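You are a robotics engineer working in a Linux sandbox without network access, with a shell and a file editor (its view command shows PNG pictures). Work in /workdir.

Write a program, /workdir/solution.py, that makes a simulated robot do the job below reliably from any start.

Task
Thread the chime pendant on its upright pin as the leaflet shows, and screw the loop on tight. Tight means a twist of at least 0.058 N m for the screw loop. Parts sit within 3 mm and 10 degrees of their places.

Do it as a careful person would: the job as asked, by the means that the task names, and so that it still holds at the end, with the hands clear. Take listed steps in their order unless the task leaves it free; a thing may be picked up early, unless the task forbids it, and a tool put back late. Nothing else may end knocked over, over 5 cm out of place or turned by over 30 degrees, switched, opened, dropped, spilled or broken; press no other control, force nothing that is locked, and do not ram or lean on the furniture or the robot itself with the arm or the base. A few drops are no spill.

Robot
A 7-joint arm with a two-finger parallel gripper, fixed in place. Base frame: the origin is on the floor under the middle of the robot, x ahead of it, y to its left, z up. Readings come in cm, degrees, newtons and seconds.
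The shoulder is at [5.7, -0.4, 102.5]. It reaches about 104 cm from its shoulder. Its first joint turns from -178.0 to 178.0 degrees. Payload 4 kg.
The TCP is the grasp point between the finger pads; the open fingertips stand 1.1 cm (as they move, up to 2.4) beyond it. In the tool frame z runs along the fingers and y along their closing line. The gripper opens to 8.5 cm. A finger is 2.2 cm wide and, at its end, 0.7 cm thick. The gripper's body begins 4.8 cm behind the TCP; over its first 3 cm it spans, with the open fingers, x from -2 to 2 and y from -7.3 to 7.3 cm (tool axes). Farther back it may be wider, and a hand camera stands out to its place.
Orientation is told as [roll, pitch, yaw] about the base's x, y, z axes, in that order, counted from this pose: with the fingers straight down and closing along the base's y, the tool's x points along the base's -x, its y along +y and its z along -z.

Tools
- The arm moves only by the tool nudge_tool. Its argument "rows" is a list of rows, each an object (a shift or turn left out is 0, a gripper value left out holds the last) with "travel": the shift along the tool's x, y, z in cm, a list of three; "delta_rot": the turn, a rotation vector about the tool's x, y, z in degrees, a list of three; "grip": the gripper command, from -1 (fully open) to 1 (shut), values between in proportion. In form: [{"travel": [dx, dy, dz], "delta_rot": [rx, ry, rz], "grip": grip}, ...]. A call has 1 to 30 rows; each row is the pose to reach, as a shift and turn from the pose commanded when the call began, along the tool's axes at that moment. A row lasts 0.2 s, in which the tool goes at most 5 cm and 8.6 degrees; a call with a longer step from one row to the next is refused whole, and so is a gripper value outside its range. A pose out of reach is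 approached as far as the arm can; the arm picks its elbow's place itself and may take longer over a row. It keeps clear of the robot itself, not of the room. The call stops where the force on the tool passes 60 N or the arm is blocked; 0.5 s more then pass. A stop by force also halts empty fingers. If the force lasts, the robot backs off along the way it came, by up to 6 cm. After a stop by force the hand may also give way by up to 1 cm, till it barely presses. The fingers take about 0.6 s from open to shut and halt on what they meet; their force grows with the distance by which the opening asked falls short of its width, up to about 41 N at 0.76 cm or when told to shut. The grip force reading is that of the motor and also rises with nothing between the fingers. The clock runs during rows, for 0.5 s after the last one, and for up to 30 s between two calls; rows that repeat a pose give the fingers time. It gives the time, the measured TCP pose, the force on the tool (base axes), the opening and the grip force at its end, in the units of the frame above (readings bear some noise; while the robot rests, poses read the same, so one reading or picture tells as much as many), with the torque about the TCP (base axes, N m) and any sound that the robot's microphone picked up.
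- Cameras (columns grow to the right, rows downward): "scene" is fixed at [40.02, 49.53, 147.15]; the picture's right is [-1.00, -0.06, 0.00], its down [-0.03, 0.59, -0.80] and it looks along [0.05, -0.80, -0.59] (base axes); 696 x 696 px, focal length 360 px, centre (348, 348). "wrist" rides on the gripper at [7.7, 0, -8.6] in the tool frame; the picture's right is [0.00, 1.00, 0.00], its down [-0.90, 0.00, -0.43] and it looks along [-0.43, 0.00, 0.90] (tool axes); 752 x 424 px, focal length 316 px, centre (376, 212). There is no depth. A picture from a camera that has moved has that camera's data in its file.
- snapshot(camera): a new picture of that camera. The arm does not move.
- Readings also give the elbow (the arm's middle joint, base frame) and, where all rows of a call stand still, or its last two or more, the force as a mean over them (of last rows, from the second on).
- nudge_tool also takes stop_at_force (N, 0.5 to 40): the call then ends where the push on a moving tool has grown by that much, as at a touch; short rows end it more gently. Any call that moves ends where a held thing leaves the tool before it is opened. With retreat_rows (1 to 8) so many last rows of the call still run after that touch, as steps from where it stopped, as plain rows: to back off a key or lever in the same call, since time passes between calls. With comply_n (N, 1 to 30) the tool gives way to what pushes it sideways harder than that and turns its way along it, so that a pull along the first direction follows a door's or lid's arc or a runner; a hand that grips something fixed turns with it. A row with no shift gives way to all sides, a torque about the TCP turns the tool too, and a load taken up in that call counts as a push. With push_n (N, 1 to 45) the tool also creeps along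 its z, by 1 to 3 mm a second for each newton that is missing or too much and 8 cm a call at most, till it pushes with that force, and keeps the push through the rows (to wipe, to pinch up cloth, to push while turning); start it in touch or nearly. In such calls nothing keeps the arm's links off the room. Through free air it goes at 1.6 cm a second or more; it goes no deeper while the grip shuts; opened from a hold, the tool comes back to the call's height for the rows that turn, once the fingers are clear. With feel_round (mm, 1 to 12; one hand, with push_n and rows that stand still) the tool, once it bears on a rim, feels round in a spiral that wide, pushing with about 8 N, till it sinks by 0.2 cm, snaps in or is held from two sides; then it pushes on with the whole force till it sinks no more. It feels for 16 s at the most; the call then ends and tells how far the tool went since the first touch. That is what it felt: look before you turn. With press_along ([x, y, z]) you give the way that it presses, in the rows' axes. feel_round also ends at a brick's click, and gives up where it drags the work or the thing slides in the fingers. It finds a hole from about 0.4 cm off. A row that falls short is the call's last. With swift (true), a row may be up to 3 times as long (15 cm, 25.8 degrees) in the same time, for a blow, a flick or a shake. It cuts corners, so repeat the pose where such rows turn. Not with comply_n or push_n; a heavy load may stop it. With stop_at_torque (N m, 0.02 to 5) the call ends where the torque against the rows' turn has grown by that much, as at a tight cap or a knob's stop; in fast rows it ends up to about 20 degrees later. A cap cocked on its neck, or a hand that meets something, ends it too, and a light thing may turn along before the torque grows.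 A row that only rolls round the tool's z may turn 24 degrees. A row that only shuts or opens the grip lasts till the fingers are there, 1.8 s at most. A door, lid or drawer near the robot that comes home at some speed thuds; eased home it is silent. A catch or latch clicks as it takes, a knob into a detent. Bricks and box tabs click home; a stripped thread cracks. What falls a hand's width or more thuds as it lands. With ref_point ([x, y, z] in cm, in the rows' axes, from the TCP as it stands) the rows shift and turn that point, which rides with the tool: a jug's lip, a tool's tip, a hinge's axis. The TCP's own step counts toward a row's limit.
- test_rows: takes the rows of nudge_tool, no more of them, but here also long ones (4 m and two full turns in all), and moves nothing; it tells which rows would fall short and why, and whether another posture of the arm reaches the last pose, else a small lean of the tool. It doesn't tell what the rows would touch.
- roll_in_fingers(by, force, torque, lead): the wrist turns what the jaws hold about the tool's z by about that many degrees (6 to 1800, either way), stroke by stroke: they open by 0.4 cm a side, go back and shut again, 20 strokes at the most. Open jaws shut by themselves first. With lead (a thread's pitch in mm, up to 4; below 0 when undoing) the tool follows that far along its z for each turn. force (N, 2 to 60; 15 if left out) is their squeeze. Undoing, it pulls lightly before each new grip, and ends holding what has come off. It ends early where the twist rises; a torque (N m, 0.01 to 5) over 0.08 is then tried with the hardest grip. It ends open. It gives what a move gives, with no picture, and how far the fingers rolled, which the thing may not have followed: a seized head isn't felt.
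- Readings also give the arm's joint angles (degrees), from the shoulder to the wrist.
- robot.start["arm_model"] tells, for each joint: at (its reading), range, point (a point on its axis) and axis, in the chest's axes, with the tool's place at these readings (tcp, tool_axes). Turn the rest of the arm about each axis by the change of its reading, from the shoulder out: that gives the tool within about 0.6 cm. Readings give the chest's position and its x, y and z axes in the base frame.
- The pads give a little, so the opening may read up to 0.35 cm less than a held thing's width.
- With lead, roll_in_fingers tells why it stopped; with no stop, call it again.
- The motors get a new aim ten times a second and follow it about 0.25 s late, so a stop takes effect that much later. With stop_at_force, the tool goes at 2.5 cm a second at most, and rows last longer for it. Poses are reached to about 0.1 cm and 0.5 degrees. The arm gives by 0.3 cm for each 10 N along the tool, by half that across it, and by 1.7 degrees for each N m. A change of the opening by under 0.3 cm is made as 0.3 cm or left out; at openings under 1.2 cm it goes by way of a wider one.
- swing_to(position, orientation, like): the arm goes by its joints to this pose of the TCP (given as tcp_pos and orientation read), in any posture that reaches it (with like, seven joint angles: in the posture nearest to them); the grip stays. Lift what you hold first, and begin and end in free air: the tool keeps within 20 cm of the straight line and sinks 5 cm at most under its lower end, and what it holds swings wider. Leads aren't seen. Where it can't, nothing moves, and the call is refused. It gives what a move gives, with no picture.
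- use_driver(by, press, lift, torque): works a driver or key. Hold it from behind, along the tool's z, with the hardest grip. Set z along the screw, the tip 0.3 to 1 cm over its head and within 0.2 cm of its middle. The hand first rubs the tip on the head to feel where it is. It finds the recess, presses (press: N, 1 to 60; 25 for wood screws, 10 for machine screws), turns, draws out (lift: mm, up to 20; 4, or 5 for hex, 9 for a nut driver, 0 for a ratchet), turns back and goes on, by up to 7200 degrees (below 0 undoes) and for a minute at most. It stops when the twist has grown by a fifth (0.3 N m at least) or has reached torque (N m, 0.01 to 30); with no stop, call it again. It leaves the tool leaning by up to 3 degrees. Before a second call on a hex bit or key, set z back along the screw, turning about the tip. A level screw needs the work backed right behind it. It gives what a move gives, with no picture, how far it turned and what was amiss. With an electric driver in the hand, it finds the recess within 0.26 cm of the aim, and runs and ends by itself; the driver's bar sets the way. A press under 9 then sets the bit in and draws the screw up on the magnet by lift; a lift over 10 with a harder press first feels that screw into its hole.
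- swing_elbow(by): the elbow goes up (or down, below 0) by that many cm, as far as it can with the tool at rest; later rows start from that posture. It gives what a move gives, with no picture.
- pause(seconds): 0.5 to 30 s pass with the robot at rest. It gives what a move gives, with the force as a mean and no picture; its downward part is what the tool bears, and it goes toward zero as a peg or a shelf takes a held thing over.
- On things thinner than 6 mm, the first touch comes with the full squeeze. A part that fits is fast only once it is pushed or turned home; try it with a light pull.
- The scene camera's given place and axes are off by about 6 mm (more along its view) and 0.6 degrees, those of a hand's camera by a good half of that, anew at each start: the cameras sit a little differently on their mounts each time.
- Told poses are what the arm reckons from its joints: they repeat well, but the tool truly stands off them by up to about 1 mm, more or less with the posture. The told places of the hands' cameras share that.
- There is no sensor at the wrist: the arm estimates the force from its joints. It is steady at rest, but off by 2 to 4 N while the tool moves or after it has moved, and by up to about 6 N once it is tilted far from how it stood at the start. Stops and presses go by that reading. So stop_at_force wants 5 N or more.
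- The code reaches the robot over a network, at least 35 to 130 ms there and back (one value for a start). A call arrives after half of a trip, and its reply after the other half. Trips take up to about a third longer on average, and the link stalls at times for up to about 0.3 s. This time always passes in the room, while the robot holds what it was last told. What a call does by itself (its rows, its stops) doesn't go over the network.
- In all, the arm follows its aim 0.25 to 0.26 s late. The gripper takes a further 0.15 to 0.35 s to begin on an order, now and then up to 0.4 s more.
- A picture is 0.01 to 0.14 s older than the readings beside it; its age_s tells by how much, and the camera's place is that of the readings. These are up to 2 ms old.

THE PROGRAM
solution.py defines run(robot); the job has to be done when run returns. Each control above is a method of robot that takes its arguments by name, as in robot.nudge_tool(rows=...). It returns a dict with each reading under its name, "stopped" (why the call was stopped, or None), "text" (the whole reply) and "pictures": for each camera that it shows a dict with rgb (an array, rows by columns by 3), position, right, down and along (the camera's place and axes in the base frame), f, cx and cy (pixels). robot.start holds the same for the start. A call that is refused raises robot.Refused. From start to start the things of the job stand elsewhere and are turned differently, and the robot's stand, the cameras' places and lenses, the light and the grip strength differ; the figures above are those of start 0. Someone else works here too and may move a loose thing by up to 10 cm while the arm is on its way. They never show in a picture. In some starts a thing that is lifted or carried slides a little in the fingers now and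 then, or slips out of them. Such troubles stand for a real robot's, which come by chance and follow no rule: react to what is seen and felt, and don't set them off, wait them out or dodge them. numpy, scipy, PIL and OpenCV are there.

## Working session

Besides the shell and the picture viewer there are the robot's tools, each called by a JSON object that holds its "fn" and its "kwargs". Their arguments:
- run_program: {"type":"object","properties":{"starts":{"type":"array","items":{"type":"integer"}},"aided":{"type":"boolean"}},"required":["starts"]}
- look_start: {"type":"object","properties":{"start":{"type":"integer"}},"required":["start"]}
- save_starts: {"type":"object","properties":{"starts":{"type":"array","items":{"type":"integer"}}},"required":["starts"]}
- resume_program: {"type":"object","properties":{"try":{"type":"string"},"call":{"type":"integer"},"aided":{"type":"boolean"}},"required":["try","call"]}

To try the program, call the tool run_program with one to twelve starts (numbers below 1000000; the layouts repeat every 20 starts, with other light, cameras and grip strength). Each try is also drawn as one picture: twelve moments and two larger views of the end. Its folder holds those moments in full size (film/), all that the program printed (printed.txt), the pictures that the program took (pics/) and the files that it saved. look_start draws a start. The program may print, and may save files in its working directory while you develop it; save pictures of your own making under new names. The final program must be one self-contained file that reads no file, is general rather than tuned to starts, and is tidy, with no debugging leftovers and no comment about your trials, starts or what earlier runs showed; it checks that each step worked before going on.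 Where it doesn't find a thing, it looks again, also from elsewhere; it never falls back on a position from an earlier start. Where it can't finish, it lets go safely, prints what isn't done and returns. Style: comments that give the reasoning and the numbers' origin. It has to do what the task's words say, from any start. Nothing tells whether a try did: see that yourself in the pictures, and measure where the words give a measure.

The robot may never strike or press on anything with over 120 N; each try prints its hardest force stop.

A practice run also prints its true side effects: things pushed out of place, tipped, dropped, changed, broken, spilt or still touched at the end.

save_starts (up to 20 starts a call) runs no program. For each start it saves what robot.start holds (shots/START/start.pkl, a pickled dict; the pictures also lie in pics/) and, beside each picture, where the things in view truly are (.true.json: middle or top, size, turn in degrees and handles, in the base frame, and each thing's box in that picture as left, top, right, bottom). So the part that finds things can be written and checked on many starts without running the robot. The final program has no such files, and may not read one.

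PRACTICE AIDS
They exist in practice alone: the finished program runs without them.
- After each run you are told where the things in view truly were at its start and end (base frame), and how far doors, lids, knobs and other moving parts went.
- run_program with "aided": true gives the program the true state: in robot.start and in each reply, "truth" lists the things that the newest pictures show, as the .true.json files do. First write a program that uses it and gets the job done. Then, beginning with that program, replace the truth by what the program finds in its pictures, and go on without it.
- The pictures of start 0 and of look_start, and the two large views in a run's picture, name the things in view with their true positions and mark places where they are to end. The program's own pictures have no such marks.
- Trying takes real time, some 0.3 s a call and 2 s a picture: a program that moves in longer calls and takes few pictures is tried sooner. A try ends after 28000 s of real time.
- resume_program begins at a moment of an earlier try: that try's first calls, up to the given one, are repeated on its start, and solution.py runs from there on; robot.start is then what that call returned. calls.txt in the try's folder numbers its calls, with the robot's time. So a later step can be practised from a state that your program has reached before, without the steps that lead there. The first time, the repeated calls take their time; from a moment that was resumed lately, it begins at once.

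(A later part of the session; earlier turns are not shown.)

```bash
cd /workdir; cat p3_job.py | head -420
```

```text
# ------------------------------------------------------------------ the job

SIGHT = turn(Y, -12) @ Z    # in the tool frame: the middle of the picture rows above the fingers
CRUISE = 15.2               # TCP height over the felt at which fingers and load clear the pin
LOW = 6.6                   # and at which they clear the loose parts, and the palm the pin
STILL = 0.11                # the error with which a slide in the fingers is measured
TIGHT = 0.058               # N m, as the task asks
FLIP = (-40, 80)            # pitches at which a dome is taken and let go so that it falls over
PITCHES = (0, 8, -8, 12, -12, 17, -17, 25, -25, FLIP[0])

# Stations of the camera: the place along the board that it looks at, then heading, pitch and roll.
# Turns reveal the camera's sideways error, tilts the one along the tool.
SURVEY = [(-16, 35, 0, 0), (-15, 55, -10, -20), (-10, 30, -20, 0), (0, 25, 0, 0), (6, 25, -20, 0),
          (16, 25, -12, 18), (17, 25, -5, 0), (15, 70, 0, 0), (0, 90, -10, -15), (-12, 135, 0, 0)]
CLOSE_UP = [(0, 30, 0, 0), (0, 65, -12, -18), (0, 30, -18, 18), (0, 120, 0, -15)]
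FAR_SIDE = [(0, 190, 0, 0), (0, 250, 0, 0), (0, 310, -12, 0)]
AROUND_PIN = [(0, 45, 0, 0), (0, 90, 0, 0), (0, 135, 0, 0)]


def levelling_pitch(held):
    """The pitch that stands a part upright, given in the tool frame."""
    return np.degrees(np.arctan2(held.rot[0, 2], -held.rot[2, 2]))


def threadable(held, skew=0.1):
    """Whether the arm can bring a part upright onto the pin, with its axis at most so skew to the jaws."""
    pitch = levelling_pitch(held)
    return abs(held.rot[1, 2]) < skew and (abs(pitch) < 1 if held.kind.wide else -40 < pitch < 110)


class Job:
    def __init__(self, robot):
        self.robot, self.arm = robot, Arm(robot)
        self.board = self.pin = None
        self.mount, self.drift = np.zeros(6), np.zeros(3)
        self.loose = []       # the parts still to be threaded, where they were last seen
        self.posts = []       # points on what the parts stood on at first, in the board's frame
        self.fixed = None     # points on the pin, its block, the parts' posts and the leaflet
        self.done = 0         # steps of the leaflet that are finished
        self.held = None      # the part in the fingers, in the tool frame
        self.gripped = None   # that part where it was gripped, and the view of it then
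        self.set_pitch = 0    # the pitch at which that part is to be put down, should it come to that
        self.tries = 0        # how often the present step has been begun anew
        self.misses = 0       # and how often the fingers have missed its part

    # ---- looking

    def view(self, picture=None):
        return View(picture or self.arm.picture(), self.mount, self.drift, self.board.balance)

    def tour(self, centre, distance, stations):
        """Takes the camera to each station in turn, or as near as the arm gets."""
        arm, board = self.arm, self.board
        arm.rise(board.z + CRUISE)
        for along, *angles in stations:
            target = centre + turn(Z, board.yaw) @ Y * along
            rot = arm.attitude(target, *angles)
            position = target - rot @ (CAMERA + distance * SIGHT)
            position[2] = max(position[2], board.z + CRUISE)
            for position, rot in [*arm.halfway(position, rot), (position, rot)]:
                arm.move(position, rot=rot, opening=8.5)
            yield arm.picture()

    def overview(self):
        """A picture of the whole board: looks down in front of the robot, then to either side."""
        arm = self.arm
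        high = arm.shoulder[2] + 18
        arm.move(at_height(arm.aim, max(arm.aim[2], high)))
        # In this posture the elbow is up, and the last joint is in its middle at a heading of 180.
        arm.note(self.robot.swing_to(position=[42, 0, high], orientation=[0, 0, 25],
                                     like=[0, 10, 0, 80, 0, 90, -155]))
        for azimuth, pitch in ((0, -5), (-20, -15), (0, -25), (15, -8), (35, -15), (-40, -8), (-65, -15), (60, -15)):
            position = at_height(arm.shoulder + turn(Z, azimuth) @ X * 35, high)
            arm.move(position, rot=attitude(azimuth + 18, pitch), opening=0.5)    # open fingers hide more
            picture = arm.picture()
            if self.board_in(picture):
                return picture
        raise Failure('the bead board was not found')

    def board_in(self, picture):
        """The board as a picture shows it; once it is known, it can only have slid on the table."""
        board = find_board(View(picture, self.mount, self.drift))
        return None if board and self.board and abs(board.z - self.board.z) > 3 else board

    def prepare(self, overview):
        """Calibrates the hand camera, and finds the pin and the parts that are still to be threaded."""
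        arm, kinds, pictures, axes, offsets = self.arm, self.wanted(), [], [], []
        self.board = self.board_in(overview)
        for distance in (27, 24, 31):
            for picture in self.tour(self.board.centre, distance, SURVEY):
                pictures.append(picture)
                axes.append(np.c_[arm.rot, X, Y])
                offsets.append(picture['position'] - arm.position)
            # The camera's told place is the TCP, plus a vector in the tool, plus a level drift.
            self.drift[:2] = np.linalg.lstsq(np.vstack(axes), np.hstack(offsets), rcond=None)[0][3:]
            self.mount, features = calibrate(pictures)
            self.board = board = self.board_in(overview) or self.board
            views = [self.view(picture) for picture in pictures]
            self.pin = Part(PIN_TIP, board.centre + PIN_TOP * Z, np.eye(3))
            shaft = [replace(self.pin, centre=board.centre + z * Z) for z in np.arange(BLOCK_TOP, 5, 0.4)]
            self.loose = find_parts(kinds, views, board, shaft + self.threaded())
            # The parts stand on posts of one height, so together they tell the felt's height best.
            board.centre[2] = np.median([board.z] * 2 + [p.bottom - POST_TOP for p in self.loose])
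            self.pin = find_pin(views, board)
            if self.pin and len(self.loose) == len(kinds):
                break
        if not self.pin:
            raise Failure('the pin was not found')
        self.loose = [rested(part, views, board) for part in self.loose]
        foot = at_height(self.pin.centre, board.z)
        block = foot + grid(BLOCK_TOP * Z, BLOCK_SIZE / 2, 0.5).reshape(-1, 3) @ turn(Z, -board.yaw)
        pin = [foot + circle(0.3, z, 4) for z in np.arange(PIN_TOP + 0.3, BLOCK_TOP, -1)]
        if not self.posts:    # band and cap lie on bars as wide as a post and 4.8 long, across the board
            self.posts = [at_height(board.local(p.centre), POST_TOP) + circle(POST.width / 2, 0, 8) + shift
                          for p in self.loose for shift in lattice((X, 2 * (p.kind in (BAND, CAP)), 0.5))]
        posts = [board.centre + post @ turn(Z, -board.yaw) for post in self.posts]
        self.fixed = np.vstack([block, *pin, *posts, find_leaflet(features, board)])
        log('board', self.board, 'pin', self.pin.centre, round(self.pin.score, 2), 'mount', self.mount, self.drift, len(pictures), len(self.loose))

    def check_board(self):
        """If the board has been pushed, everything on it has to be found anew."""
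        overview = self.overview()
        board = self.board_in(overview)
        if apart(board.centre, self.board.centre) > 0.6 or abs(board.yaw - self.board.yaw) > 1.5:
            self.prepare(overview)

    def search(self, kind, near):
        """Finds a missing part: close to where it was, else anywhere on and around the board."""
        def look(centre, distance, stations, count):
            views = [self.view(p) for p in self.tour(at_height(centre, self.board.z), distance, stations)]
            parts = find_parts([kind] * count, views, self.board, self.loose + self.threaded(), fallen=True)
            return [rested(part, views, self.board) for part in parts]

        def close_up(place):    # what is threaded hides things next to it, so there the camera goes all round
            return look(place, 24, CLOSE_UP + FAR_SIDE * bool(apart(place, self.pin.centre) < 7), 1)

        def on_post(part):    # where a poor fit is that of the wood itself
            return any(apart(post, self.board.local(part.centre)).min() < 0.45 for post in self.posts)

        def places():
            if near is not None:
                yield near
            for distance in (27, 38, 31):
                yield from (p.centre for p in look(self.board.centre, distance, SURVEY, 3))

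        doubtful = []
        for place in places():
            found = close_up(place)
            if found and apart(found[0].centre, place) > 5:    # the fit is best in the pictures' middle
                found = close_up(found[0].centre)
            for p in found: log('found', kind.name, p.centre, round(p.tilt), p.rot[:, 2], round(p.score, 2))
            if found and found[0].score > SURE:
                return found[0]
            doubtful += [p for p in found if kind.wide or not on_post(p)]
        if not doubtful:
            raise Failure(f'a {kind.name} was not found')
        return max(doubtful, key=lambda p: p.score)

    def seek_hole(self, ball):
        """Looks at a fallen ball from all round, as far as there is room, till its hole shows well."""
        arm, position, best = self.arm, at_height(ball.centre, self.board.z + LOW), replace(ball, score=0)
        for heading in range(20, 341, 64):
            rot = arm.attitude(position, heading)
            if best.score < 0.35 and hand_gap(self.obstacles(), position, rot, BALL.width) > 0.5 \
                    and arm.reaches(position, rot):
                self.approach(position, rot, BALL.width + PLAY)
                view = self.view()
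                best = max(best, by_hole(fit(ball, [view], (X, Y), 0.3), view), key=lambda p: p.score)
                log('hole', heading, round(best.score, 2), round(best.tilt), best.rot[:, 2], end='; ')
        return replace(ball, rot=np.eye(3) if best.upright else best.rot)

    def wanted(self):
        return [kind for kind, _ in LEAFLET[self.done:]]

    def on_pin(self, kind, foot):
        return Part(kind, at_height(self.pin.centre, self.board.z + foot + kind.height / 2), np.eye(3))

    def threaded(self):
        return [self.on_pin(*step) for step in LEAFLET[:self.done]]

    def seen_at(self, place):
        """A part as it is seen at its place on the pin, or None. A wide one may hang askew there."""
        kind, views = place.kind, []
        for picture in itertools.chain([None], self.tour(place.centre, 20, AROUND_PIN)):
            view = self.view(picture)
            views.append(view)
            seen = fit(place, [view], (X, Y), 0.2, (X, Y)) if kind.wide else fit(place, [view], (Z,), 1.0)
            log('seat', seen.centre - place.centre, round(seen.tilt), round(seen.score, 2), has_colour(seen, [view]))
            if (seen.score > (SURE if kind.wide else CLEAR) and length(seen.centre - place.centre) < 0.45
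                    and has_colour(seen, [view])):
                return seen
        seen = examine(kind, views, place.centre, True) if kind.wide else None
        if seen: log('askew?', seen.centre - place.centre, round(seen.tilt), round(seen.score, 2))
        if seen and not seen.overturned and length(seen.centre - place.centre) < (2 if kind is BAND else 0.45):
            return seen
        return None

    # ---- picking up and putting down

    def obstacles(self):
        return np.vstack([self.fixed, *[p.rims()[::2] for p in self.loose + self.threaded()]])

    def plan_grip(self, part):
        """A pose in which the hand takes the part and touches nothing else, and its pitch; or None.

        Best is straight down, with the jaws square to the part's axis: so it can be threaded as it is.
        Next to the pin or the block, the hand may have to lean or use the edge of its pads.
        """
        arm, board, kind, axis = self.arm, self.board, part.kind, part.rot[:, 2]
        # Where the pads take it, how deep that lies in them, and how much of the depth they can do without.
        contact, depth, spare = part.point(kind.toe + 0.3), 0.3, min(0.4 * kind.height, 0.4)
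        if not part.upright and not kind.wide:
            contact, depth, spare = part.centre, 0.55, 0.5
        tip, jaw = fingertip(kind.width), kind.width / 2 + 0.3
        ends = lattice((X, 1.1, 0.275), (Y, jaw, jaw)) + tip * Z
        felt = grid(at_height(contact, board.z - 0.3), 4, 0.4)
        points = np.vstack([self.obstacles(), felt[board.margin(felt) > -0.2]])
        away = apart(points, part.centre)
        points = points[(away < 15) & ((away > kind.width / 2) | (points[:, 2] > part.centre[2] + 1))]
        square = (bearing(axis) - arm.azimuth(contact) + np.array([0, 180])) % 360
        headings = [h for h in (*np.arange(20, 341, 10), *square) if 12 < h < 348]
        favoured, plans = 20 + 60 * (self.tries % 3), []    # a try may have failed at an obstacle that isn't known
        for heading, pitch, offset in itertools.product(headings, PITCHES, (0, 0.4, -0.4, 0.75, -0.75)):
            rot = arm.attitude(contact, heading, pitch)
            position = contact - rot @ [offset, 0, tip - depth]
            tips = position + ends @ rot.T
            ground = board.ground(tips)    # what stands higher than the part's own footing is an obstacle
            raised = np.max((ground + 0.08 - tips[:, 2])[ground < part.bottom + 0.8],
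                            initial=-kind.deeper * (part.upright and pitch == 0))
            if raised > spare:
                continue
            position += raised * rot[:, 2] / rot[2, 2]
            if part.overturned:
                fitting = pitch == FLIP[0]
            else:
                fitting = pitch == offset == 0 and threadable(part.relative(position, rot))
            gap = min(hand_gap(points, position, rot, kind.width), 0.3)
            cost = (300 * (not fitting) - 1000 * gap + 200 * (raised + kind.wide * abs(axis @ rot[:, 1]))
                    + abs(pitch) + 20 * abs(offset) + abs(heading - favoured) / 20)
            plans.append((cost, gap, position, rot, pitch))
        for _, gap, position, rot, pitch in sorted(plans, key=lambda plan: plan[0])[:60]:
            if gap > -0.15 and arm.reaches(position, rot):
                log('plan', round(gap, 2), round(arm.heading(position, rot)), pitch, ((contact - position) @ rot)[0].round(2), (((contact - position) @ rot)[2] - tip + depth).round(2), end=' ')
                return position, rot, pitch
        return None

    def approach(self, position, rot, opening=None):
        """Over the pin's height to a pose."""
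        arm, cruise = self.arm, self.board.z + CRUISE
        if leaning(rot) or leaning(arm.rot):    # the wrist may hang lower than the fingers
            cruise += 4
        elif self.held:    # and so may a part that is held aslant
            cruise = max(cruise, self.pin.centre[2] + 1 - self.held.moved(0 * Z, arm.rot).bottom)
        arm.rise(cruise)
        above, low = at_height(position, max(position[2], cruise)), position[2] < cruise
        arm.travel(above, arm.eased(above, rot) if low else rot, opening, step=2 if self.held else 3.5)
        if low:
            arm.travel(position, rot)

    def cornered(self, part):
        """Whether a small part can't be gripped since it lies close beside the block, or on it under the cup."""
        along, out = np.sort(np.abs(self.board.local(part.centre)[:2])) - BLOCK_SIZE / 2
        return (along < 1 and out < part.kind.width / 2 + 0.6 + self.misses % 2
                and (out > 0.3 or CUP not in self.wanted()))

    def sweep(self, part):
        """Pushes a part along the block's side into the open, with the shut fingers; False if there is no room."""
        arm, board, points, plans = self.arm, self.board, self.obstacles(), []
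        points = points[apart(points, part.centre) < 22]
        side = board.yaw + 90 * round(bearing(board.local(part.centre)) / 90)
        out, along, _ = turn(Z, side).T
        ends = lattice((X, 1.2, 0.2), (Y, 0.4, 0.4)) + fingertip(0) * Z
        track = part.centre + lattice((along, 1.2, 0.3))
        # The wrist passes the pin's tip with a pitch of 14 or a roll of 33; a spin turns the camera out of the way.
        for pitch, roll, spin, shift, way in itertools.product(
                (0, 7, 14, 17, 21, 30, 35, 40), (0, 33, -33), (0, 180, 12, -12, 35, -35),
                np.arange(-0.3, 1.4, 0.1), (1, -1)):
            rot = attitude(side, pitch, roll) @ turn(Z, spin)
            position = part.centre + shift * out - fingertip(0) * rot[:, 2]
            stroke = max(5.5 - way * along @ (part.centre - board.centre), 2)
            path = position + np.outer(np.linspace(-part.kind.width / 2 - 1.5, stroke, 8), way * along)
            tips = path[:, None] + ends @ rot.T
            raised = (board.ground(tips) + 0.03 - tips[..., 2]).max() * Z
            miss = hand_gap(track, position + raised, rot, 0)    # how far they pass from its middle
            if miss < 0.4 and 10 < arm.heading(position, rot) < 350:
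                # Rolled fingers reach lower but may ride over a flat part, so the two ways take turns.
                cost = (100 * max(miss, -0.1) + 60 * (bool(roll) == self.tries % 2) + pitch / 2
                        + min(abs(spin), 180 - spin) / 8 + stroke)
                plans.append((cost, path + raised, rot))
        for _, path, rot in sorted(plans, key=lambda plan: plan[0]):
            if all(hand_gap(points, p, rot, 0) > -0.1 for p in path) and all(arm.reaches(p, rot) for p in path[::7]):
                log('sweep', part.centre - board.centre, path[0] - board.centre, rot[:, 2], round(arm.heading(path[0], rot)), end=' ')
                self.approach(path[0] - 2.5 * rot[:, 2], rot, 0.3)
                if arm.feel(path[0]):
                    arm.feel(path[-1])
                return True
        return False

    def pick(self, part):
        """Grips a part, after a last look at it from just above."""
        arm, kind = self.arm, part.kind
        plan = self.plan_grip(part)
        if not kind.wide and (not plan or self.cornered(part)) and self.sweep(part):
            raise Mishap('it had to be pushed into the open')
        if not plan:
            raise Failure(f'the {kind.name} lies where the fingers can not take it')
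        position, rot, pitch = plan
        self.approach(position - (5 if pitch else 3.5) * rot[:, 2], rot, kind.width + PLAY)
        view = self.view()
        axes = (X, Y) if not part.upright and kind is not BALL else (Z,) if kind is LOOP else ()
        seen = fit(part, [view], (X, Y), 0.2 if kind is LOOP else 0.5, axes)    # a faint outline strays more easily
        log('hover', kind.name[-12:], (seen.centre - part.centre)[:2], round(seen.score, 2), end=' ')
        if seen.score < CLEAR or apart(seen.centre, part.centre) > 0.3:
            raise Mishap('it is not where it was')
        position = position + seen.centre - part.centre - min(0.1 * self.misses, 0.2) * Z    # in case they were too high
        fitting = pitch == 0 and threadable(part.relative(position, rot))
        if kind is BALL:
            hole = by_hole(seen, view)
            log('hole', round(hole.score, 2), round(hole.tilt), hole.rot[:, 2], end=' ')
            seen = replace(seen, rot=np.eye(3) if hole.upright else hole.rot)
            fitting = pitch == 0 and hole.score > 0.2 and threadable(seen.relative(position, rot), 0.25)
        arm.travel(position - (kind.height + kind.deeper + 0.3) * rot[:, 2])
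        if not arm.feel(position):
            raise Mishap('something is in the way of the fingers')
        self.held = seen.relative(arm.position, rot)
        self.held.centre[1] = 0    # the jaws push it to their middle
        self.set_pitch = FLIP[1] if pitch == FLIP[0] and part.overturned else pitch
        arm.grip(kind.width - 0.3)
        if arm.reply['grip_force'] < 12:    # N; usually that gives about 18
            arm.grip(0)
        # The pads give by 0.05. A small part that lies may be taken by its ends, but never the pin instead of it.
        slack = 0.11 if fitting else 0.3 if kind.wide else 0.75 * kind.width
        if not self.holding() or abs(arm.opening - kind.width) > slack:
            self.misses += 1
            self.release()
            raise Mishap('the fingers did not close on its width')
        view, seen = self.view(), self.held.moved(arm.position, rot)
        if kind is not LOOP:    # which mirrors the fingers and so loses its outline
            seen = fit(seen, [view], (X, Y), 0.3)
        self.held, self.gripped = seen.relative(arm.position, rot), (seen, view)
        log('grip', self.held.centre, round(self.held.score, 2), arm.opening, round(arm.reply['grip_force']), end=' ')
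        if abs(self.held.centre[0]) > 0.4 or not fitting:
            raise Mishap('it has to be set down for a better grip')

    def holding(self):
        """Empty fingers either reach the opening asked and go slack, or shut altogether."""
        return self.held is not None and self.arm.reply['grip_force'] > 5 and self.arm.opening > 0.2

    def lift(self):
        """Eases the held part off whatever it is on, and raises it over the loose parts."""
        self.arm.travel(self.arm.aim + 1.2 * Z, step=0.5)
        self.withdraw(LOW)

    def withdraw(self, height=CRUISE):
        """Up to a height over the felt; a leaning hand first backs out along its fingers."""
        arm = self.arm
        if leaning(arm.rot) and arm.position[2] < self.board.z + height:
            arm.travel(arm.aim - 4 * arm.aim_rot[:, 2])
        arm.rise(self.board.z + height)

    def carry(self, position, rot):
        self.approach(position, rot)
        if not self.holding():
            raise Mishap('it slipped out of the fingers')

    def release(self):
        if self.held:
            self.arm.grip(self.held.kind.width + 0.6)
        self.held = None
        self.withdraw()

    def working(self, point, pitch):
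        """The hand's attitude for threading and putting down: the camera looks along the board.

        The more the fingers are raised, the more they point outward, to keep the wrist within its range.
        """
        return self.arm.attitude(point, 90 + pitch / 4.5, pitch)

    def put_down(self):
        """Sets the held part on the felt where it has the most room; returns where."""
        arm, board, points, plans = self.arm, self.board, self.obstacles(), []
        width = self.held.kind.width
        spots = grid(board.centre, 24, 1.0).reshape(-1, 3)
        for spot in spots[(board.margin(spots) > 2) & (apart(spots, arm.shoulder) < 63)]:
            rot = self.working(spot, self.set_pitch)
            part = self.held.moved(0 * Z, rot)
            # The lowest of the part, the pads' corners, and the wrist's and the camera's with 1 cm to spare.
            corners = [(1.1, 0, fingertip(width)), (-1.1, 0, fingertip(width)), (-7.5, 0, -7.3), (11.7, 0, -7.3)]
            position = at_height(spot - part.centre, board.z - min(part.bottom - 0.05, (corners @ rot[2]).min() - 0.12))
            room = min(apart(points, spot).min(), board.margin(spot), apart(spot, self.pin.centre) - 6,
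                       hand_gap(points, position, rot, width) + 3)
            plans.append((room, spot, position, rot))
        _, spot, position, rot = max(plans, key=lambda plan: plan[0])
        self.lift()
        self.carry(position + 1.5 * Z, rot)
        arm.feel(position, step=0.2)
        self.release()
        return spot

    def recover(self):
        """Empties the hand; returns where the part is likely to be."""
        if self.holding():
            with contextlib.suppress(Mishap):
                return self.put_down()
        near = self.arm.position
        self.release()
        return near

    # ---- threading

    def check_grip(self, view, limit=STILL):
        log(f'slide {slide(*self.gripped, view):.2f}', end=' ')
        if abs(slide(*self.gripped, view)) > limit:
            raise Mishap('it moved in the fingers')

    def follow_slide(self, view):
        """Whether a bead has slid along upright fingers and is still held well; if so, its new place is noted."""
        held, (part, before) = self.held, self.gripped
```

```bash
cd /workdir; sed -n 420,640p p3_job.py
```

```text
        held, (part, before) = self.held, self.gripped
        moved = slide(part, before, view)
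        sunk = -moved / length(np.cross(Z, unit(held.centre - CAMERA)))    # the camera sees that way aslant
        if (abs(moved) <= STILL or held.kind.wide or held.kind is LOOP or leaning(self.arm.rot)
                or not 1 < held.centre[2] + sunk < fingertip(held.kind.width) + 0.05):
            return False
        log(f'SUNK {sunk:.2f}', end=' ')
        part = part.relative(before.eye, before.rot).moved(view.eye, view.rot)
        self.gripped = replace(part, centre=part.centre - sunk * Z), view
        self.held = replace(held, centre=held.centre + sunk * Z)
        return True

    def thread(self, depth):
        """Brings the held part's hole over the pin's tip and sinks it so far onto it.

        Returns the TCP at which the foot is level with the tip, and right above its place.
        """
        arm, held, kind = self.arm, self.held, self.held.kind
        part, view = self.gripped
        in_camera = part.relative(view.eye, view.rot)
        axis = held.rot[:, 2]
        pitch = min(levelling_pitch(held), 95)    # more brings the wrist too low
        rot = self.working(self.pin.centre, pitch) @ turn(np.cross(axis, unit(axis * [1, 0, 1])), np.degrees(1))
        if leaning(rot):    # the arm's reckoning differs in this posture, so two views take the tip's height anew
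            stations = [self.pin.centre - rot @ (3, side, 5) for side in (-2.5, 2.5)]
        else:    # right above the pin, just so high that the camera sees the tip past the part's near edge
            hang, share = held.point(0)[2], kind.width / 2 / CAMERA[0]
            stations = [self.pin.centre + Z * (hang + (share * (hang - CAMERA[2]) + 0.4) / (1 - share))]
        self.lift()
        along = self.board.local(arm.position)[1] - self.board.local(self.pin.centre)[1]
        if abs(along) > 6:    # stay low as long as can be, so that a fall would be short and end on bare felt
            arm.travel(at_height(self.pin.centre + turn(Z, self.board.yaw) @ Y * np.sign(along) * 7, arm.aim[2]), step=2)
        self.carry(stations[0], rot)
        views = [self.view()]
        for station in stations[1:]:
            arm.travel(station)
            views.append(self.view())
        if self.follow_slide(views[-1]):    # the pin is a safer place for it now than the way back to the felt
            return self.thread(depth)
        self.check_grip(views[-1])
        tip = fit(self.pin, views, (X, Y, Z)[:len(views) + 1], 0.3)
        log('pitch', round(pitch), 'tip', (tip.centre - self.pin.centre), round(tip.score, 2), end=' ')
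        target = (tip if tip.score > CLEAR else self.pin).centre
        level = arm.position + target - in_camera.moved(views[-1].eye, views[-1].rot).point(kind.mouth)
        if leaning(rot):
            arm.rise(level[2] + 1.5)
            arm.travel(level + 1.5 * Z)
        arm.settle(level + 0.3 * Z)
        if not arm.feel(at_height(arm.aim, level[2] - depth), step=0.15):
            raise Mishap('it met the tip of the pin')
        self.check_grip(self.view())
        if kind in (BAND, CAP):    # these have to meet the rim below, which has play, on a pin that may lean
            below = fit([p for p in self.threaded() if p.kind.wide][-1], views, (X, Y, Z), 0.3)
            log('below', below.centre - target, round(below.score, 2), end=' ')
            level = level + at_height(below.centre - target, 0) * (below.score > SURE)
        return level + kind.mouth * Z

    def slide_down(self, level, foot):
        """Takes the part down the pin till it is just short of home, or as far as the hand can follow."""
        arm, width, z = self.arm, self.held.kind.width, level[2] - PIN_TOP + foot + 0.15
        if leaning(arm.rot):    # the pads' edges stand out below the part, and the wrist hangs low
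            z = max(z + abs(arm.aim_rot[2, 0]), level[2] - 2.5)
        else:    # the palm stays above the pin, and the fingertips above the parts that they can't pass
            tops = [p.point(p.kind.height)[2] for p in self.threaded() if p.kind.width > width - 0.3]
            z = max(z, self.pin.centre[2] - PALM + 0.3, *[top + 0.08 + fingertip(width) for top in tops])
        goal = at_height(level, min(z, arm.aim[2]))
        if not arm.feel(goal, step=0.5):    # if it binds lower down, it slides on by itself when let go
            if arm.position[2] > max(z, level[2] - 1) + 0.2:
                raise Mishap('it does not slide down the pin')
        elif self.held.kind.wide:
            arm.settle(goal)
        self.check_grip(self.view(), 2 * STILL)    # one that has missed the pin is turned well aside by it
        self.release()

    def nudge(self, dome, place, push):
        """Pushes the high side of a dome off the rim that it has caught on, by shutting the jaws along its lean."""
        arm, kind, way = self.arm, dome.kind, unit(at_height(dome.rot[:, 2], 0))
        # The fingertips stay above that rim.
        position = at_height(dome.centre + push * way, place.point(kind.toe + 0.35)[2] + fingertip(kind.width))
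        heading = 30 + (bearing(way) - arm.azimuth(position) + 60) % 180
        self.approach(position + 2 * Z, arm.attitude(position, heading), kind.width + PLAY)
        if arm.feel(position):
            arm.grip(kind.width + 0.05)
            arm.grip(kind.width + PLAY)
        self.withdraw()

    def seated(self, kind, foot):
        """Whether a part is in its place. A band that isn't counts as loose again, to be lifted off."""
        place = self.on_pin(kind, foot)
        for push in np.linspace(0.13, 0.33, 10):    # the rim below has play and may go along at first
            seen = self.seen_at(place)
            if not seen or seen.tilt < 4:    # caught on a rim, it leans by 6 degrees or more; the fit errs by 2
                return bool(seen)
            if kind is BAND:
                self.loose.append(seen)
                return False
            self.nudge(seen, place, push)
        raise Failure(f'the {kind.name} stays askew on the pin')

    def loop_on_pin(self, foot):
        """The loop as it is seen on the pin's end, or None."""
        place = self.on_pin(LOOP, foot).centre
        loop = examine(LOOP, [self.view(p) for p in self.tour(place, 17, AROUND_PIN)], place, False)
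        log('\neye', loop and (loop.centre - place, round(loop.spin), round(loop.score, 2)))
        return loop if loop and apart(loop.centre, place) < 0.3 else None

    def screw(self, level, foot):
        """Runs the loop down its thread by its barrel, which slips in the fingers once it is snug."""
        arm = self.arm
        if leaning(arm.rot) or not self.held:    # it stays on the tip by itself while the hand comes round
            self.release()
            level = self.pin.centre + (LOOP.toe + fingertip(LOOP.width)) * Z
            self.approach(level + 2 * Z, self.working(level, 0), LOOP.width + PLAY)
            arm.settle(level - 0.3 * Z)
        home = level[2] - PIN_TOP + foot
        for _ in range(6):    # it takes about six turns of 0.7 mm
            arm.note(self.robot.roll_in_fingers(by=720, force=15, torque=0.07, lead=0.7))
            snug = 'rose' in arm.reply['text']
            log('\nroll', arm.position - at_height(level, home), arm.reply['orientation'], snug, arm.reply['t'], end=' ')
            arm.travel(at_height(level, max(arm.position[2], home)), self.working(level, 0), LOOP.width + 1)
            if snug:
                break
        self.release()
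        return level

    def tighten(self, level, foot):
        """Turns the loop by its flat eye, as with a spanner, till the twist is measured to be enough."""
        arm, place, loop = self.arm, self.pin.centre, self.loop_on_pin(foot)
        spin = loop.spin if loop else 0    # failing that, the jaws line the eye up as they shut
        position = at_height(level, self.board.z + foot + 1.1 + fingertip(0.3))    # the barrel ends at 0.8
        heading, twists = 120 + (spin - arm.azimuth(place) - 120) % 180, []
        self.approach(position + 2 * Z, arm.attitude(place, heading), LOOP.width + 1)
        arm.settle(position)
        for _ in range(14):
            if heading < 35:
                heading += 180
                arm.travel(position, arm.attitude(place, heading))
            arm.grip(0)
            shut = arm.opening
            if shut < 0.15:
                raise Mishap('the fingers closed on nothing')
            heading -= 15    # adds about 0.02 N m
            arm.move(position, rot=arm.attitude(place, heading))
            # The torque reading has an offset, so what counts is how it drops when the fingers let go.
            twist, pried = arm.twist(), arm.opening > shut + 0.2
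            arm.grip(LOOP.width + 1)
            twists.append(twist - arm.twist())
            log(f'twist {twists[-1]:.3f} {shut} {pried:d}', end='; ')
            # One reading may be off by 0.1, so three count, and only after a quarter turn. An eye 1.2 wide
            # that pries apart jaws of 15 N or more bears over 0.1 N m, and would follow them no further.
            if pried or len(twists) >= 6 and np.median(twists[-3:]) > 1.6 * TIGHT:
                self.withdraw()
                return
        raise Failure('the loop did not come tight')

    def next_part(self, kind, near):
        """Takes a part of this kind off the list, unless one is missing: that is looked for first."""
        if sum(p.kind is kind for p in self.loose) < self.wanted().count(kind):
            self.check_board()
        same = [p for p in self.loose if p.kind is kind]
        if len(same) < self.wanted().count(kind):
            part = self.search(kind, near)
            return self.seek_hole(part) if kind is BALL else part
        self.loose.remove(same[0])
        return same[0]

    def add(self, kind, foot):
        """One step of the leaflet, begun anew after any mishap."""
        near, self.misses = None, 0
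        for self.tries in range(16):
            try:
                level = None
                if not (kind is LOOP and self.tries and self.loop_on_pin(foot)):    # from a try that was broken off
                    self.pick(self.next_part(kind, near))
                    level = self.thread(0.3 if kind is LOOP else 0.5)
                if kind is LOOP:
                    self.tighten(self.screw(level, foot), foot)
                    return
                self.slide_down(level, foot)
                near = self.pin.centre
            except Mishap as mishap:
                print(f'Step {self.done + 1}, {kind.name}: {mishap}.')
                log(f'\nMISHAP {len(self.robot.calls)} {mishap}')
                near = self.recover()
            if apart(near, self.pin.centre) < 4 and kind is not LOOP and self.seated(kind, foot):
                return
        raise Failure(f'the {kind.name} could not be brought to its place')


def log(*a, **k):
    with open('log.txt', 'a') as f:
        print(*a, **k, file=f)


def run(robot):
    job = Job(robot)
    try:
        job.prepare(job.overview())
        for step in LEAFLET:
            job.add(*step)
            job.done += 1
        print('The pendant is threaded and its loop is tight.')
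    except (Failure, Mishap, robot.Refused) as failure:
        print(f'Stopped: {failure}. Not done:', ', '.join(kind.name for kind in job.wanted()))
        with contextlib.suppress(Failure, Mishap, robot.Refused):
            if job.pin:
                job.recover()
            else:    # the hand is empty
                job.arm.rise(job.arm.position[2] + 10)
```

```bash
cd /workdir; cat p2_arm.py
```

```text
# ------------------------------------------------------------------ the arm

DOWN = np.diag([-1.0, 1.0, -1.0])      # the tool's axes when roll, pitch and yaw read zero
CAMERA = np.array([7.69, 0, -8.605])   # the hand camera in the tool frame
PALM = 4.8                             # the gripper's body begins so far behind the TCP
WRIST, ARM_LENGTH = 30.95, 72.6        # from the arm model: TCP to wrist, and wrist to shoulder at most
PLAY = 1.2                             # by so much the fingers open wider than the part they take
TOUCH = 6                              # N; just above the error of the force reading


def attitude(yaw, pitch=0, roll=0):
    """The tool's axes. A pitch below 0 swings the fingers away from the camera's side."""
    return turn(Z, yaw) @ turn(Y, pitch) @ turn(X, roll) @ DOWN


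def leaning(rot):
    """Whether the fingers point other than straight down."""
    return angle_between(rot[:, 2], -Z) > 5


def swing(a, b):
    """The turn from axes a to axes b, as a rotation vector in a."""
    return Rotation.from_matrix(a.T @ b).as_rotvec(degrees=True)


def fingertip(opening):
    """How far the fingertips stand beyond the TCP: 1.1 when open, more as their links swing in."""
    return 1.1 + np.sqrt(5.715 ** 2 - (opening / 2 - 0.55) ** 2) - 4.356


def hand_gap(points, position, rot, width):
    """How near some points come to the hand as it closes in, fingers first, on a part of that width."""
    tip, jaw = fingertip(width), (width + PLAY) / 2
    free = width / 2 if width > 3 else -9    # around a wide part there is room between the jaws
    # Pairs of boxes in the tool frame that are open toward the arm: from and to in x and in y, and to in z.
    back, front, inner, outer, end = np.array([(-1.1, 1.1, free, jaw + 0.7, tip),            # fingers
                                               (-2, 2, free - 1, jaw + 2.7, tip - 3.5),      # their links
                                               (-2, 2, -9, 7.3, -PALM),                      # body
                                               (-6.5, 4.5, -9, 4.6, -7.8),                   # wrist
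                                               (0, 10.7, -9, 3, -7.3)]).T                    # camera
    x, y, z = ((points - position) @ rot).T[:, :, None]
    return np.max([back - x, x - front, inner - np.abs(y), np.abs(y) - outer, z - end], axis=0).min()


def grip_command(opening):
    return float(np.clip(1 - 2 * opening / 8.5, -1, 1))


class Arm:
    """Moves to poses in the base frame.

    Rows count from the pose last commanded, which isn't told. `aim` keeps track of it and is
    drawn toward each reading, so that small errors don't add up.
    """

    def __init__(self, robot):
        self.robot = robot
        self.shoulder = np.array(robot.start['chest position']) + 6 * X
        self.note(robot.start)

    def note(self, reply, aim=None, aim_rot=None):
        self.reply, self.position, self.opening = reply, np.array(reply['tcp_pos']), reply['width']
        self.rot = attitude(*reply['orientation'][::-1])
        self.arrived = (aim is not None and not reply['stopped'] and length(self.position - aim) < 0.35
                        and length(swing(aim_rot, self.rot)) < 1.5)
        self.aim, self.aim_rot = self.position, self.rot
        if self.arrived:
            self.aim = aim + 0.4 * (self.position - aim)
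            self.aim_rot = aim_rot @ turn(swing(aim_rot, self.rot), 0.4)

    def azimuth(self, point):
        return bearing(point - self.shoulder)

    def heading(self, position, rot):
        """The yaw counted from the line to the shoulder. The last joint allows 0 to 360, no more."""
        return (bearing(rot[:, 1]) - 90 - self.azimuth(position)) % 360

    def attitude(self, position, heading, pitch=0, roll=0):
        return attitude(self.azimuth(position) + heading, pitch, roll)

    def row(self, position, spin):
        return {'travel': ((position - self.aim) @ self.aim_rot).tolist(), 'delta_rot': spin.tolist()}

    def reaches(self, position, rot):
        """Whether the arm gets to a pose, with the wrist turning the way that `travel` takes."""
        poses = [*self.halfway(position, rot), (position, rot)]
        return 'would fall short' not in self.robot.test_rows(
            rows=[self.row(p, swing(self.aim_rot, r)) for p, r in poses])['text']

    def eased(self, position, rot):
        """The attitude, made upright if the wrist can't bend so far there; higher up it can lean outward less."""
        return rot if not leaning(rot) or self.reaches(position, rot) else attitude(bearing(rot[:, 1]) - 90)

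    def halfway(self, position, rot):
        """A pose to pass if the shortest turn could run the last joint into its stop."""
        ends, middle = [self.heading(self.aim, self.aim_rot), self.heading(position, rot)], (self.aim + position) / 2
        return [(middle, self.attitude(middle, np.mean(ends)))] if np.ptp(ends) > 140 else []

    def within_reach(self, position, rot):
        """The position, drawn in toward the shoulder if the arm is too short for it."""
        wrist = position - WRIST * rot[:, 2] - self.shoulder
        excess = length(wrist[:2]) - np.sqrt(max(ARM_LENGTH ** 2 - wrist[2] ** 2, 0))
        return position - max(excess, 0) * unit(at_height(wrist, 0))

    def move(self, *positions, rot=None, opening=None, step=3.5, **options):
        """One call along straight lines through some positions; tells whether it got there."""
        rot = self.aim_rot if rot is None else rot
        spin, path = swing(self.aim_rot, rot), [self.aim]
        for position in positions:
            count = np.clip(max(length(position - path[-1]) / step, length(spin) / 7), 1, 28 // len(positions))
            path += list(np.linspace(path[-1], position, int(np.ceil(count)) + 1)[1:])
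        rows = []
        for position, share in zip(path[1:], np.linspace(0, 1, len(path))[1:]):
            position = self.within_reach(position, self.aim_rot @ turn(spin, share))
            rows.append(self.row(position, spin * share))
        if opening is not None:
            rows[0]['grip'] = grip_command(opening)
        self.note(self.robot.nudge_tool(rows=rows + rows[-1:] * 2, **options), position, rot)
        stopped = self.reply['stopped'] or ''
        if 'passed its limit' in stopped:
            raise Failure('the hand ran into something')
        if 'left the tool' in stopped:
            raise Mishap('it slipped out of the fingers')
        return self.arrived

    def travel(self, position, rot=None, opening=None, step=3.5):
        """A move through free air, which has to arrive."""
        rot = self.aim_rot if rot is None else rot
        for middle, middle_rot in self.halfway(position, rot):
            self.move(middle, rot=middle_rot)
        if not any(self.move(position, rot=rot, opening=opening, step=step) for _ in range(4)):
            raise Mishap('the arm could not get to where it was needed')

    def settle(self, position):
        """Arrive to within 0.4 mm. The joints stick, so each correction comes with a little hop."""
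        self.travel(position, step=1.5)
        for _ in range(4):
            if apart(self.position, position) < 0.04:
                break
            goal = at_height(self.aim + 0.7 * (position - self.position), position[2])
            self.move(goal + 0.3 * Z, goal)

    def feel(self, goal, step=0.4):
        """Gently along a line to a position; False if something is in the way.

        The force reading is noisy, so a touch counts only if it comes again at the same place.
        """
        way, rot, touched = unit(goal - self.aim + 1e-6), self.aim_rot, np.inf
        for _ in range(4):
            arrived = self.move(goal, rot=rot, step=step, stop_at_force=TOUCH)
            left = (goal - self.position) @ way
            if arrived or left < 0.1:
                return True
            if left > touched - 0.15:
                break
            touched = left
            self.move(goal - (left + 0.3) * way, rot=rot)
        return False

    def rise(self, z):
        """Up to a height; near a joint's stop the attitude may give on the way."""
        for _ in range(4):
            if self.position[2] > z - 0.25:
                return
            above = at_height(self.aim, z)
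            self.move(above, rot=self.eased(above, self.aim_rot))
        raise Mishap('the arm could not rise')

    def grip(self, opening):
        self.note(self.robot.nudge_tool(rows=[{'grip': grip_command(opening)}]), self.aim, self.aim_rot)

    def twist(self):
        """The torque about the vertical, as a mean over some readings at rest."""
        return np.mean([self.robot.pause(seconds=0.5)['wrist_torque'][2] for _ in range(4)])

    def picture(self):
        return self.robot.snapshot(camera='wrist')['pictures']['wrist']
```

```bash
cd /workdir; sed -n 1,330p p1_vision.py
```

```text
"""Thread the chime pendant on its upright pin and screw the loop on tight.

The hand camera does all the finding. It is first calibrated from a few views of
the bead board. Each part is then found by fitting its outline to the pictures,
gripped from above, aimed at the pin's tip as both appear in one picture, slid
down the pin, and checked in its place. A part that slides in the fingers is set
down and gripped anew; one that falls is looked for, and stood up if it lies.

Lengths are in cm and angles in degrees, in the base frame unless said otherwise.
"""
import contextlib
import itertools
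from dataclasses import dataclass, replace

import cv2
import numpy as np
from scipy.optimize import least_squares, minimize
from scipy.sparse import coo_matrix
from scipy.sparse.csgraph import connected_components
from scipy.spatial.transform import Rotation

X, Y, Z = np.eye(3)


class Failure(Exception):
    """The job can't go on; the text says why."""


class Mishap(Exception):
    """A try at a step went wrong, but the step can be begun anew."""


def length(v):
    return np.linalg.norm(v, axis=-1)


def unit(v):
    return v / length(v)[..., None]


def apart(a, b):
    """Distance between points as seen from above."""
    return length(np.asarray(a)[..., :2] - np.asarray(b)[..., :2])


def at_height(point, z):
    return np.array([point[0], point[1], z])


def turn(axis, angle):
    return Rotation.from_rotvec(np.multiply(axis, angle), degrees=True).as_matrix()


def angle_between(a, b):
    return np.degrees(np.arccos(np.clip(a @ b, -1, 1)))


def bearing(v):
    """The direction of a vector as seen from above."""
    return np.degrees(np.arctan2(v[1], v[0]))


def lattice(*spans):
    """All sums of steps along some directions; a span is (direction, reach, step)."""
    lines = [np.arange(-round(reach / step), round(reach / step) + 1)[:, None] * step * np.asarray(way)
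             for way, reach, step in spans]
    return np.array([sum(steps) for steps in itertools.product(*lines)])


# ------------------------------------------------------------------ the kit

def circle(radius, height, n=36):
    t = np.arange(n) * 2 * np.pi / n
    return np.c_[radius * np.cos(t), radius * np.sin(t), np.full(n, height)]


def barrel(*profile):
    """Points of a turned body that is alike at both ends, from (radius, height) pairs."""
    return np.vstack([circle(r, side * h) for r, h in profile for side in (1, -1)])


@dataclass(frozen=True, eq=False)
class Kind:
    """A kind of part. Its own frame has the origin in its middle and z along its hole.

    The outlines were measured in calibrated close-up pictures of the parts.
    """
    name: str
    width: float
    height: float
    hue: float            # degrees on the colour wheel; None for silver
    tint: tuple           # weights of R, G and B under which it stands out from the felt
    bodies: tuple         # sets of points whose hulls make its silhouette
    rings: tuple          # circular edges seen from above: (style, radius, height, weight)
    toe: float = 0.1      # how far above its foot the fingertips take it
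    deeper: float = 0.3   # how much lower they go where there is room, so that a short slide won't lose it
    mouth: float = 0.0    # how far above its foot the hole begins
    under: tuple = None   # its rings as seen from below, where those differ

    @property
    def wide(self):
        return self.width > 3

    @property
    def symmetric(self):
        """Whether it may go on the pin either end first."""
        return self.under is None and self is not LOOP


def bead(name, radius, half, hue, tint):
    body = barrel((radius - 0.12, half), (radius - 0.035, half / 2), (radius - 0.015, 0))
    return Kind(name, 2 * radius, 2 * half, hue, tint, (body,), (('hole', 0.195, half - 0.11, 0.25),))


GOLD, SILVER = (0.5, 0.5, -1), (0, 0, 1)
CARNELIAN = bead('carnelian bead', 0.65, 0.45, 18, (1, -0.5, -0.5))
LAPIS = bead('lapis bead', 0.65, 0.45, 229, (-0.5, -0.5, 1))
TURQUOISE = bead('turquoise bead', 0.75, 0.5, 184, (-1, 0.5, 0.5))
SPACER = Kind('fluted spacer', 1.4, 0.5, 43, (0.5, 0.5, -0.8),
              (np.vstack([circle(0.62, 0.25), circle(0.53, -0.19)]),), (('hole', 0.23, 0.11, 0.25),),
              toe=0.0, deeper=0.45)
BALL = Kind('chime ball', 1.6, 1.4, 41, GOLD, (barrel((0.41, 0.7), (0.56, 0.53), (0.7, 0.28), (0.76, 0)),),
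            (('hole', 0.195, 0.57, 0.25),), toe=0.35, deeper=0.35)
BAND = Kind('gilt band', 4.5, 0.9, 38, GOLD, (barrel((2.27, 0.44)),), (('hole', 1.84, 0.03, 0.75),), deeper=0.2)
# Cup and cap are the same pierced dome, hollow side up and down: rim, middle ring and hub.
# The fingers take it by its rim, which is 0.5 tall.
HOLLOW = (('wire', 1.99, 0.70, 1.0), ('wire', 1.26, -0.42, 0.5),
          ('disc', 0.455, -0.37, 0.2), ('hole', 0.27, -0.37, 0.1))
DOMED = (('wire', 2.0, -0.24, 1.0), ('wire', 1.26, 0.43, 0.5),
         ('disc', 0.455, 0.71, 0.2), ('hole', 0.22, 0.71, 0.1))
RIM = barrel((2.05, 0.25))
CUP = Kind('pierced dome (cup)', 4.1, 1.5, None, SILVER, (RIM + 0.5 * Z,), HOLLOW, toe=0.9, deeper=0.45, under=DOMED)
CAP = Kind('pierced dome (cap)', 4.1, 1.5, None, SILVER, (RIM - 0.5 * Z,), DOMED, deeper=0.25, mouth=1.15, under=HOLLOW)
# The loop's barrel mirrors the felt, so only its shoulder and its eye show.
EYE = np.vstack([circle(0.6, side)[:, [0, 2, 1]] + [0, 0, 0.55] for side in (0.05, -0.05)])
LOOP = Kind('screw loop', 1.3, 2.3, None, SILVER, (circle(0.6, -0.42), EYE), (), toe=0.2, deeper=0.0)
# The bright thread at the pin's end, with the origin at its point.
PIN_TIP = Kind('pin', 0.3, 0.0, None, SILVER,
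               (np.vstack([circle(0.06, -0.06), circle(0.14, -0.26), circle(0.14, -0.7)]),), ())

# The wooden posts that the parts stand on; an empty one looks much like a gilt part.
POST = Kind('post', 0.9, 0.7, 32, GOLD, (barrel((0.45, 0.35)),), ())
LOOK_ALIKES = (SPACER, BALL, POST)

# Heights above the board's felt. The pin stands on a square block in the board's middle.
TABLE_TOP, POST_TOP, BLOCK_TOP, PIN_TOP = -1.2, POST.height, 1.7, 11.1
BOARD_SIZE, FELT_SIZE, BLOCK_SIZE = (17, 46), (16.5, 45.5), 4
FELT_COLOUR = np.array([0.91, 1.02, 0.98])    # R, G and B in white light

# The leaflet's steps: the part, and the height of its foot on the pin.
LEAFLET = [(CARNELIAN, 2.0), (SPACER, 2.9), (CUP, 3.4), (BALL, 3.8), (BAND, 4.5), (CAP, 5.1), (SPACER, 6.6),
           (TURQUOISE, 7.1), (LAPIS, 8.1), (SPACER, 9.0), (CARNELIAN, 9.5), (LOOP, 10.4)]


@dataclass(eq=False)
class Part:
    kind: Kind
    centre: np.ndarray
    rot: np.ndarray
    score: float = 0.0

    @property
    def tilt(self):
        return angle_between(self.rot[:, 2], Z)

    @property
    def spin(self):
        return bearing(self.rot[:, 0])

    @property
    def upright(self):
        """A bead rests on an end or on its side, so a moderate tilt is only an error of the fit."""
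        return self.tilt < (6 if self.kind.wide else 15 if self.kind is BALL else 45)

    @property
    def overturned(self):
        return self.kind.wide and self.tilt > 100

    @property
    def bottom(self):
        return self.centre[2] - (self.kind.height * abs(self.rot[2, 2]) + self.kind.width * length(self.rot[:2, 2])) / 2

    def point(self, height):
        """The point of its axis so far above its foot."""
        return self.centre + self.rot[:, 2] * (height - self.kind.height / 2)

    def rims(self):
        """Points on the ends of the cylinder that holds it."""
        return self.centre + barrel((self.kind.width / 2, self.kind.height / 2)) @ self.rot.T

    def hides(self, point, eye):
        """Whether it stands between a point and an eye."""
        way, sight = self.centre - point, unit(eye - point)
        return way @ sight > 0 and length(np.cross(way, sight)) < self.kind.width / 2

    def moved(self, origin, rot):
        """The part as it is placed by a frame in which it is given."""
        return replace(self, centre=origin + rot @ self.centre, rot=rot @ self.rot)

    def relative(self, origin, rot):
        return self.moved(-origin @ rot, rot.T)


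# ------------------------------------------------------------------ pictures

FINGER_ROW = 250    # picture rows from here on may show the fingers


class View:
    """A hand camera picture and where it was taken.

    mount corrects the told place: a shift and a turn in the camera's own axes. drift is the
    constant by which the camera's told place and the told TCP disagree; balance the colour gains.
    """

    def __init__(self, picture, mount=np.zeros(6), drift=np.zeros(3), balance=np.ones(3)):
        axes = Rotation.from_matrix(np.array([picture[k] for k in ('right', 'down', 'along')]).T).as_matrix()
        self.eye = np.array(picture['position']) - drift + axes @ mount[:3]
        self.rot = axes @ turn(mount[3:], 1)
        self.f = picture['f']
        self.middle = np.array([picture['cx'], picture['cy']]) - 0.5    # pixel centres
        self.rgb, self.fields = np.float32(picture['rgb'] * balance), {}

    def pixel(self, points):
        q = (points - self.eye) @ self.rot
        return q[..., :2] / np.maximum(q[..., 2:], 0.1) * self.f + self.middle

    def ray(self, pixels):
        return unit(np.c_[(pixels - self.middle) / self.f, np.ones(len(pixels))] @ self.rot.T)

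    def shows(self, points, margin=2):
        """Whether points lie in the part of the picture that the fingers never cover."""
        uv = self.pixel(points)
        return ((uv > margin) & (uv < np.array([self.rgb.shape[1], FINGER_ROW]) - margin)).all(-1)

    def plan(self, image, points):
        """An image of this view laid onto a grid of points; NaN where they aren't shown."""
        uv = self.pixel(points).astype(np.float32)
        return np.where(self.shows(points), cv2.remap(image, uv, None, cv2.INTER_LINEAR), np.nan)

    def edges(self, tint, pixels):
        """The gradient of a tint at some pixels, scaled so that any clear edge gives about 1."""
        if tint not in self.fields:
            grey = cv2.GaussianBlur(self.rgb @ np.float32(tint), (0, 0), 0.6)
            slope = np.dstack([cv2.Scharr(grey, -1, 1, 0), cv2.Scharr(grey, -1, 0, 1)])
            power = (slope ** 2).sum(2)
            grain = 9 * np.median(power)    # three times the usual slope is still noise
            self.fields[tint] = slope / np.sqrt(cv2.GaussianBlur(power, (0, 0), 2.5) + grain)[..., None]
        return cv2.remap(self.fields[tint], pixels.astype(np.float32), None, cv2.INTER_LINEAR)


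def calibrate(pictures):
    """The camera's mounting error, under which all rays to each feature meet, and the points where they do."""
    sift = cv2.SIFT_create(1200, contrastThreshold=0.012, enable_precise_upscale=True)
    found = [sift.detectAndCompute(cv2.cvtColor(p['rgb'], cv2.COLOR_RGB2GRAY), None) for p in pictures]
    pixels = [np.array([k.pt for k in keys]) for keys, _ in found]
    first = np.cumsum([0] + [len(p) for p in pixels])
    views = [View(p) for p in pictures]
    links = []
    for i, j in itertools.combinations(range(len(views)), 2):
        pairs = np.array([(a.queryIdx, a.trainIdx)
                          for a, b in cv2.BFMatcher().knnMatch(found[i][1], found[j][1], k=2)
                          if a.distance < 0.75 * b.distance], int).reshape(-1, 2)
        a, b = pixels[i][pairs[:, 0]], pixels[j][pairs[:, 1]]
        across = np.cross(views[i].ray(a), views[j].ray(b))
        near = np.abs(across @ (views[i].eye - views[j].eye)) < 2 * length(across)
        links.append((pairs + first[[i, j]])[near & (length(a - b) > 4)])    # the fingers stand still
    links = np.vstack(links)
    graph = coo_matrix((np.ones(len(links)), links.T), shape=(first[-1], first[-1]))
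    track = connected_components(graph, directed=False)[1]
    camera, pixels = np.repeat(np.arange(len(views)), np.diff(first)), np.vstack(pixels)

    def meet(mount, use):
        """For each ray, the point that is nearest to all of its track, and by how many pixels it misses that."""
        views = [View(p, mount) for p in pictures]
        rays = np.vstack([v.ray(pixels[use & (camera == i)]) for i, v in enumerate(views)])
        eyes = np.array([v.eye for v in views])[camera[use]]
        index = np.unique(track[use], return_inverse=True)[1]
        square = np.eye(3) - rays[:, :, None] * rays[:, None]
        a, b = np.zeros((index.max() + 1, 3, 3)), np.zeros((index.max() + 1, 3, 1))
        np.add.at(a, index, square)
        np.add.at(b, index, square @ eyes[:, :, None])
        points = np.linalg.solve(a + 1e-9 * np.eye(3), b)[index, :, 0]
        return points, (unit(points - eyes) - rays) * views[0].f

    mount, long = np.zeros(6), np.bincount(track)[track] >= 3
    for limit in (25, 4, 1.5, 1):    # pixels; false matches drop out as the fit closes in
        use = long & ~np.isin(track, track[long][length(meet(mount, long)[1]) > limit])
        if use.sum() < 150:
            raise Failure('the hand camera could not be calibrated')
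        # The error is told to be some 0.4 cm and 0.4 degrees, which serves as a weak prior.
        mount = least_squares(lambda m: np.r_[meet(m, use)[1].ravel(), m / 0.4], mount,
                              loss='soft_l1', f_scale=limit / 4).x
    return mount, np.unique(meet(mount, use)[0], axis=0)


# ------------------------------------------------------------------ fitting outlines

CLEAR = 0.7    # a part's own outline scores 1 to 2; on bare felt, outlines stay under 0.4
SURE = 1.1     # and on the edges of some other thing, under this


def outward(curve):
    """Outward normals of a closed curve of pixels."""
    ahead = np.roll(curve, -1, 0) - np.roll(curve, 1, 0)
    normals = np.c_[ahead[:, 1], -ahead[:, 0]] / (length(ahead)[:, None] + 1e-9)
    return normals * np.sign(((curve - curve.mean(0)) * normals).sum())


def hull(pixels):
    """Evenly spaced pixels on the convex hull of some others."""
    corners = cv2.convexHull(pixels.astype(np.float32))[:, 0]
    corners = np.vstack([corners, corners[:1]]).astype(float)
    run = np.r_[0, np.cumsum(length(np.diff(corners, axis=0)))]
    steps = np.arange(48) / 48 * run[-1]
    return np.c_[np.interp(steps, run, corners[:, 0]), np.interp(steps, run, corners[:, 1])]


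def outline(part, view):
    """Pixels on the part's edges, and the weighted directions in which its tint falls off there."""
    kind, rot, rings = part.kind, part.rot, part.kind.rings
    sight = view.eye - part.centre
    facing = unit(sight) @ rot[:, 2]
    if facing < 0 and rings:
        rot, rings = rot * [1, -1, -1], kind.under or rings
    # Open work has a silhouette only in a slanting view, in which its rim shows as a wall.
    solid = np.clip((0.8 - abs(facing)) / 0.3, 0.001, 1) if kind.under else 1
    pixels, normals = [], []
    for body in kind.bodies:
        curve = hull(view.pixel(part.centre + body @ (part.rot if kind.under else rot).T))
```

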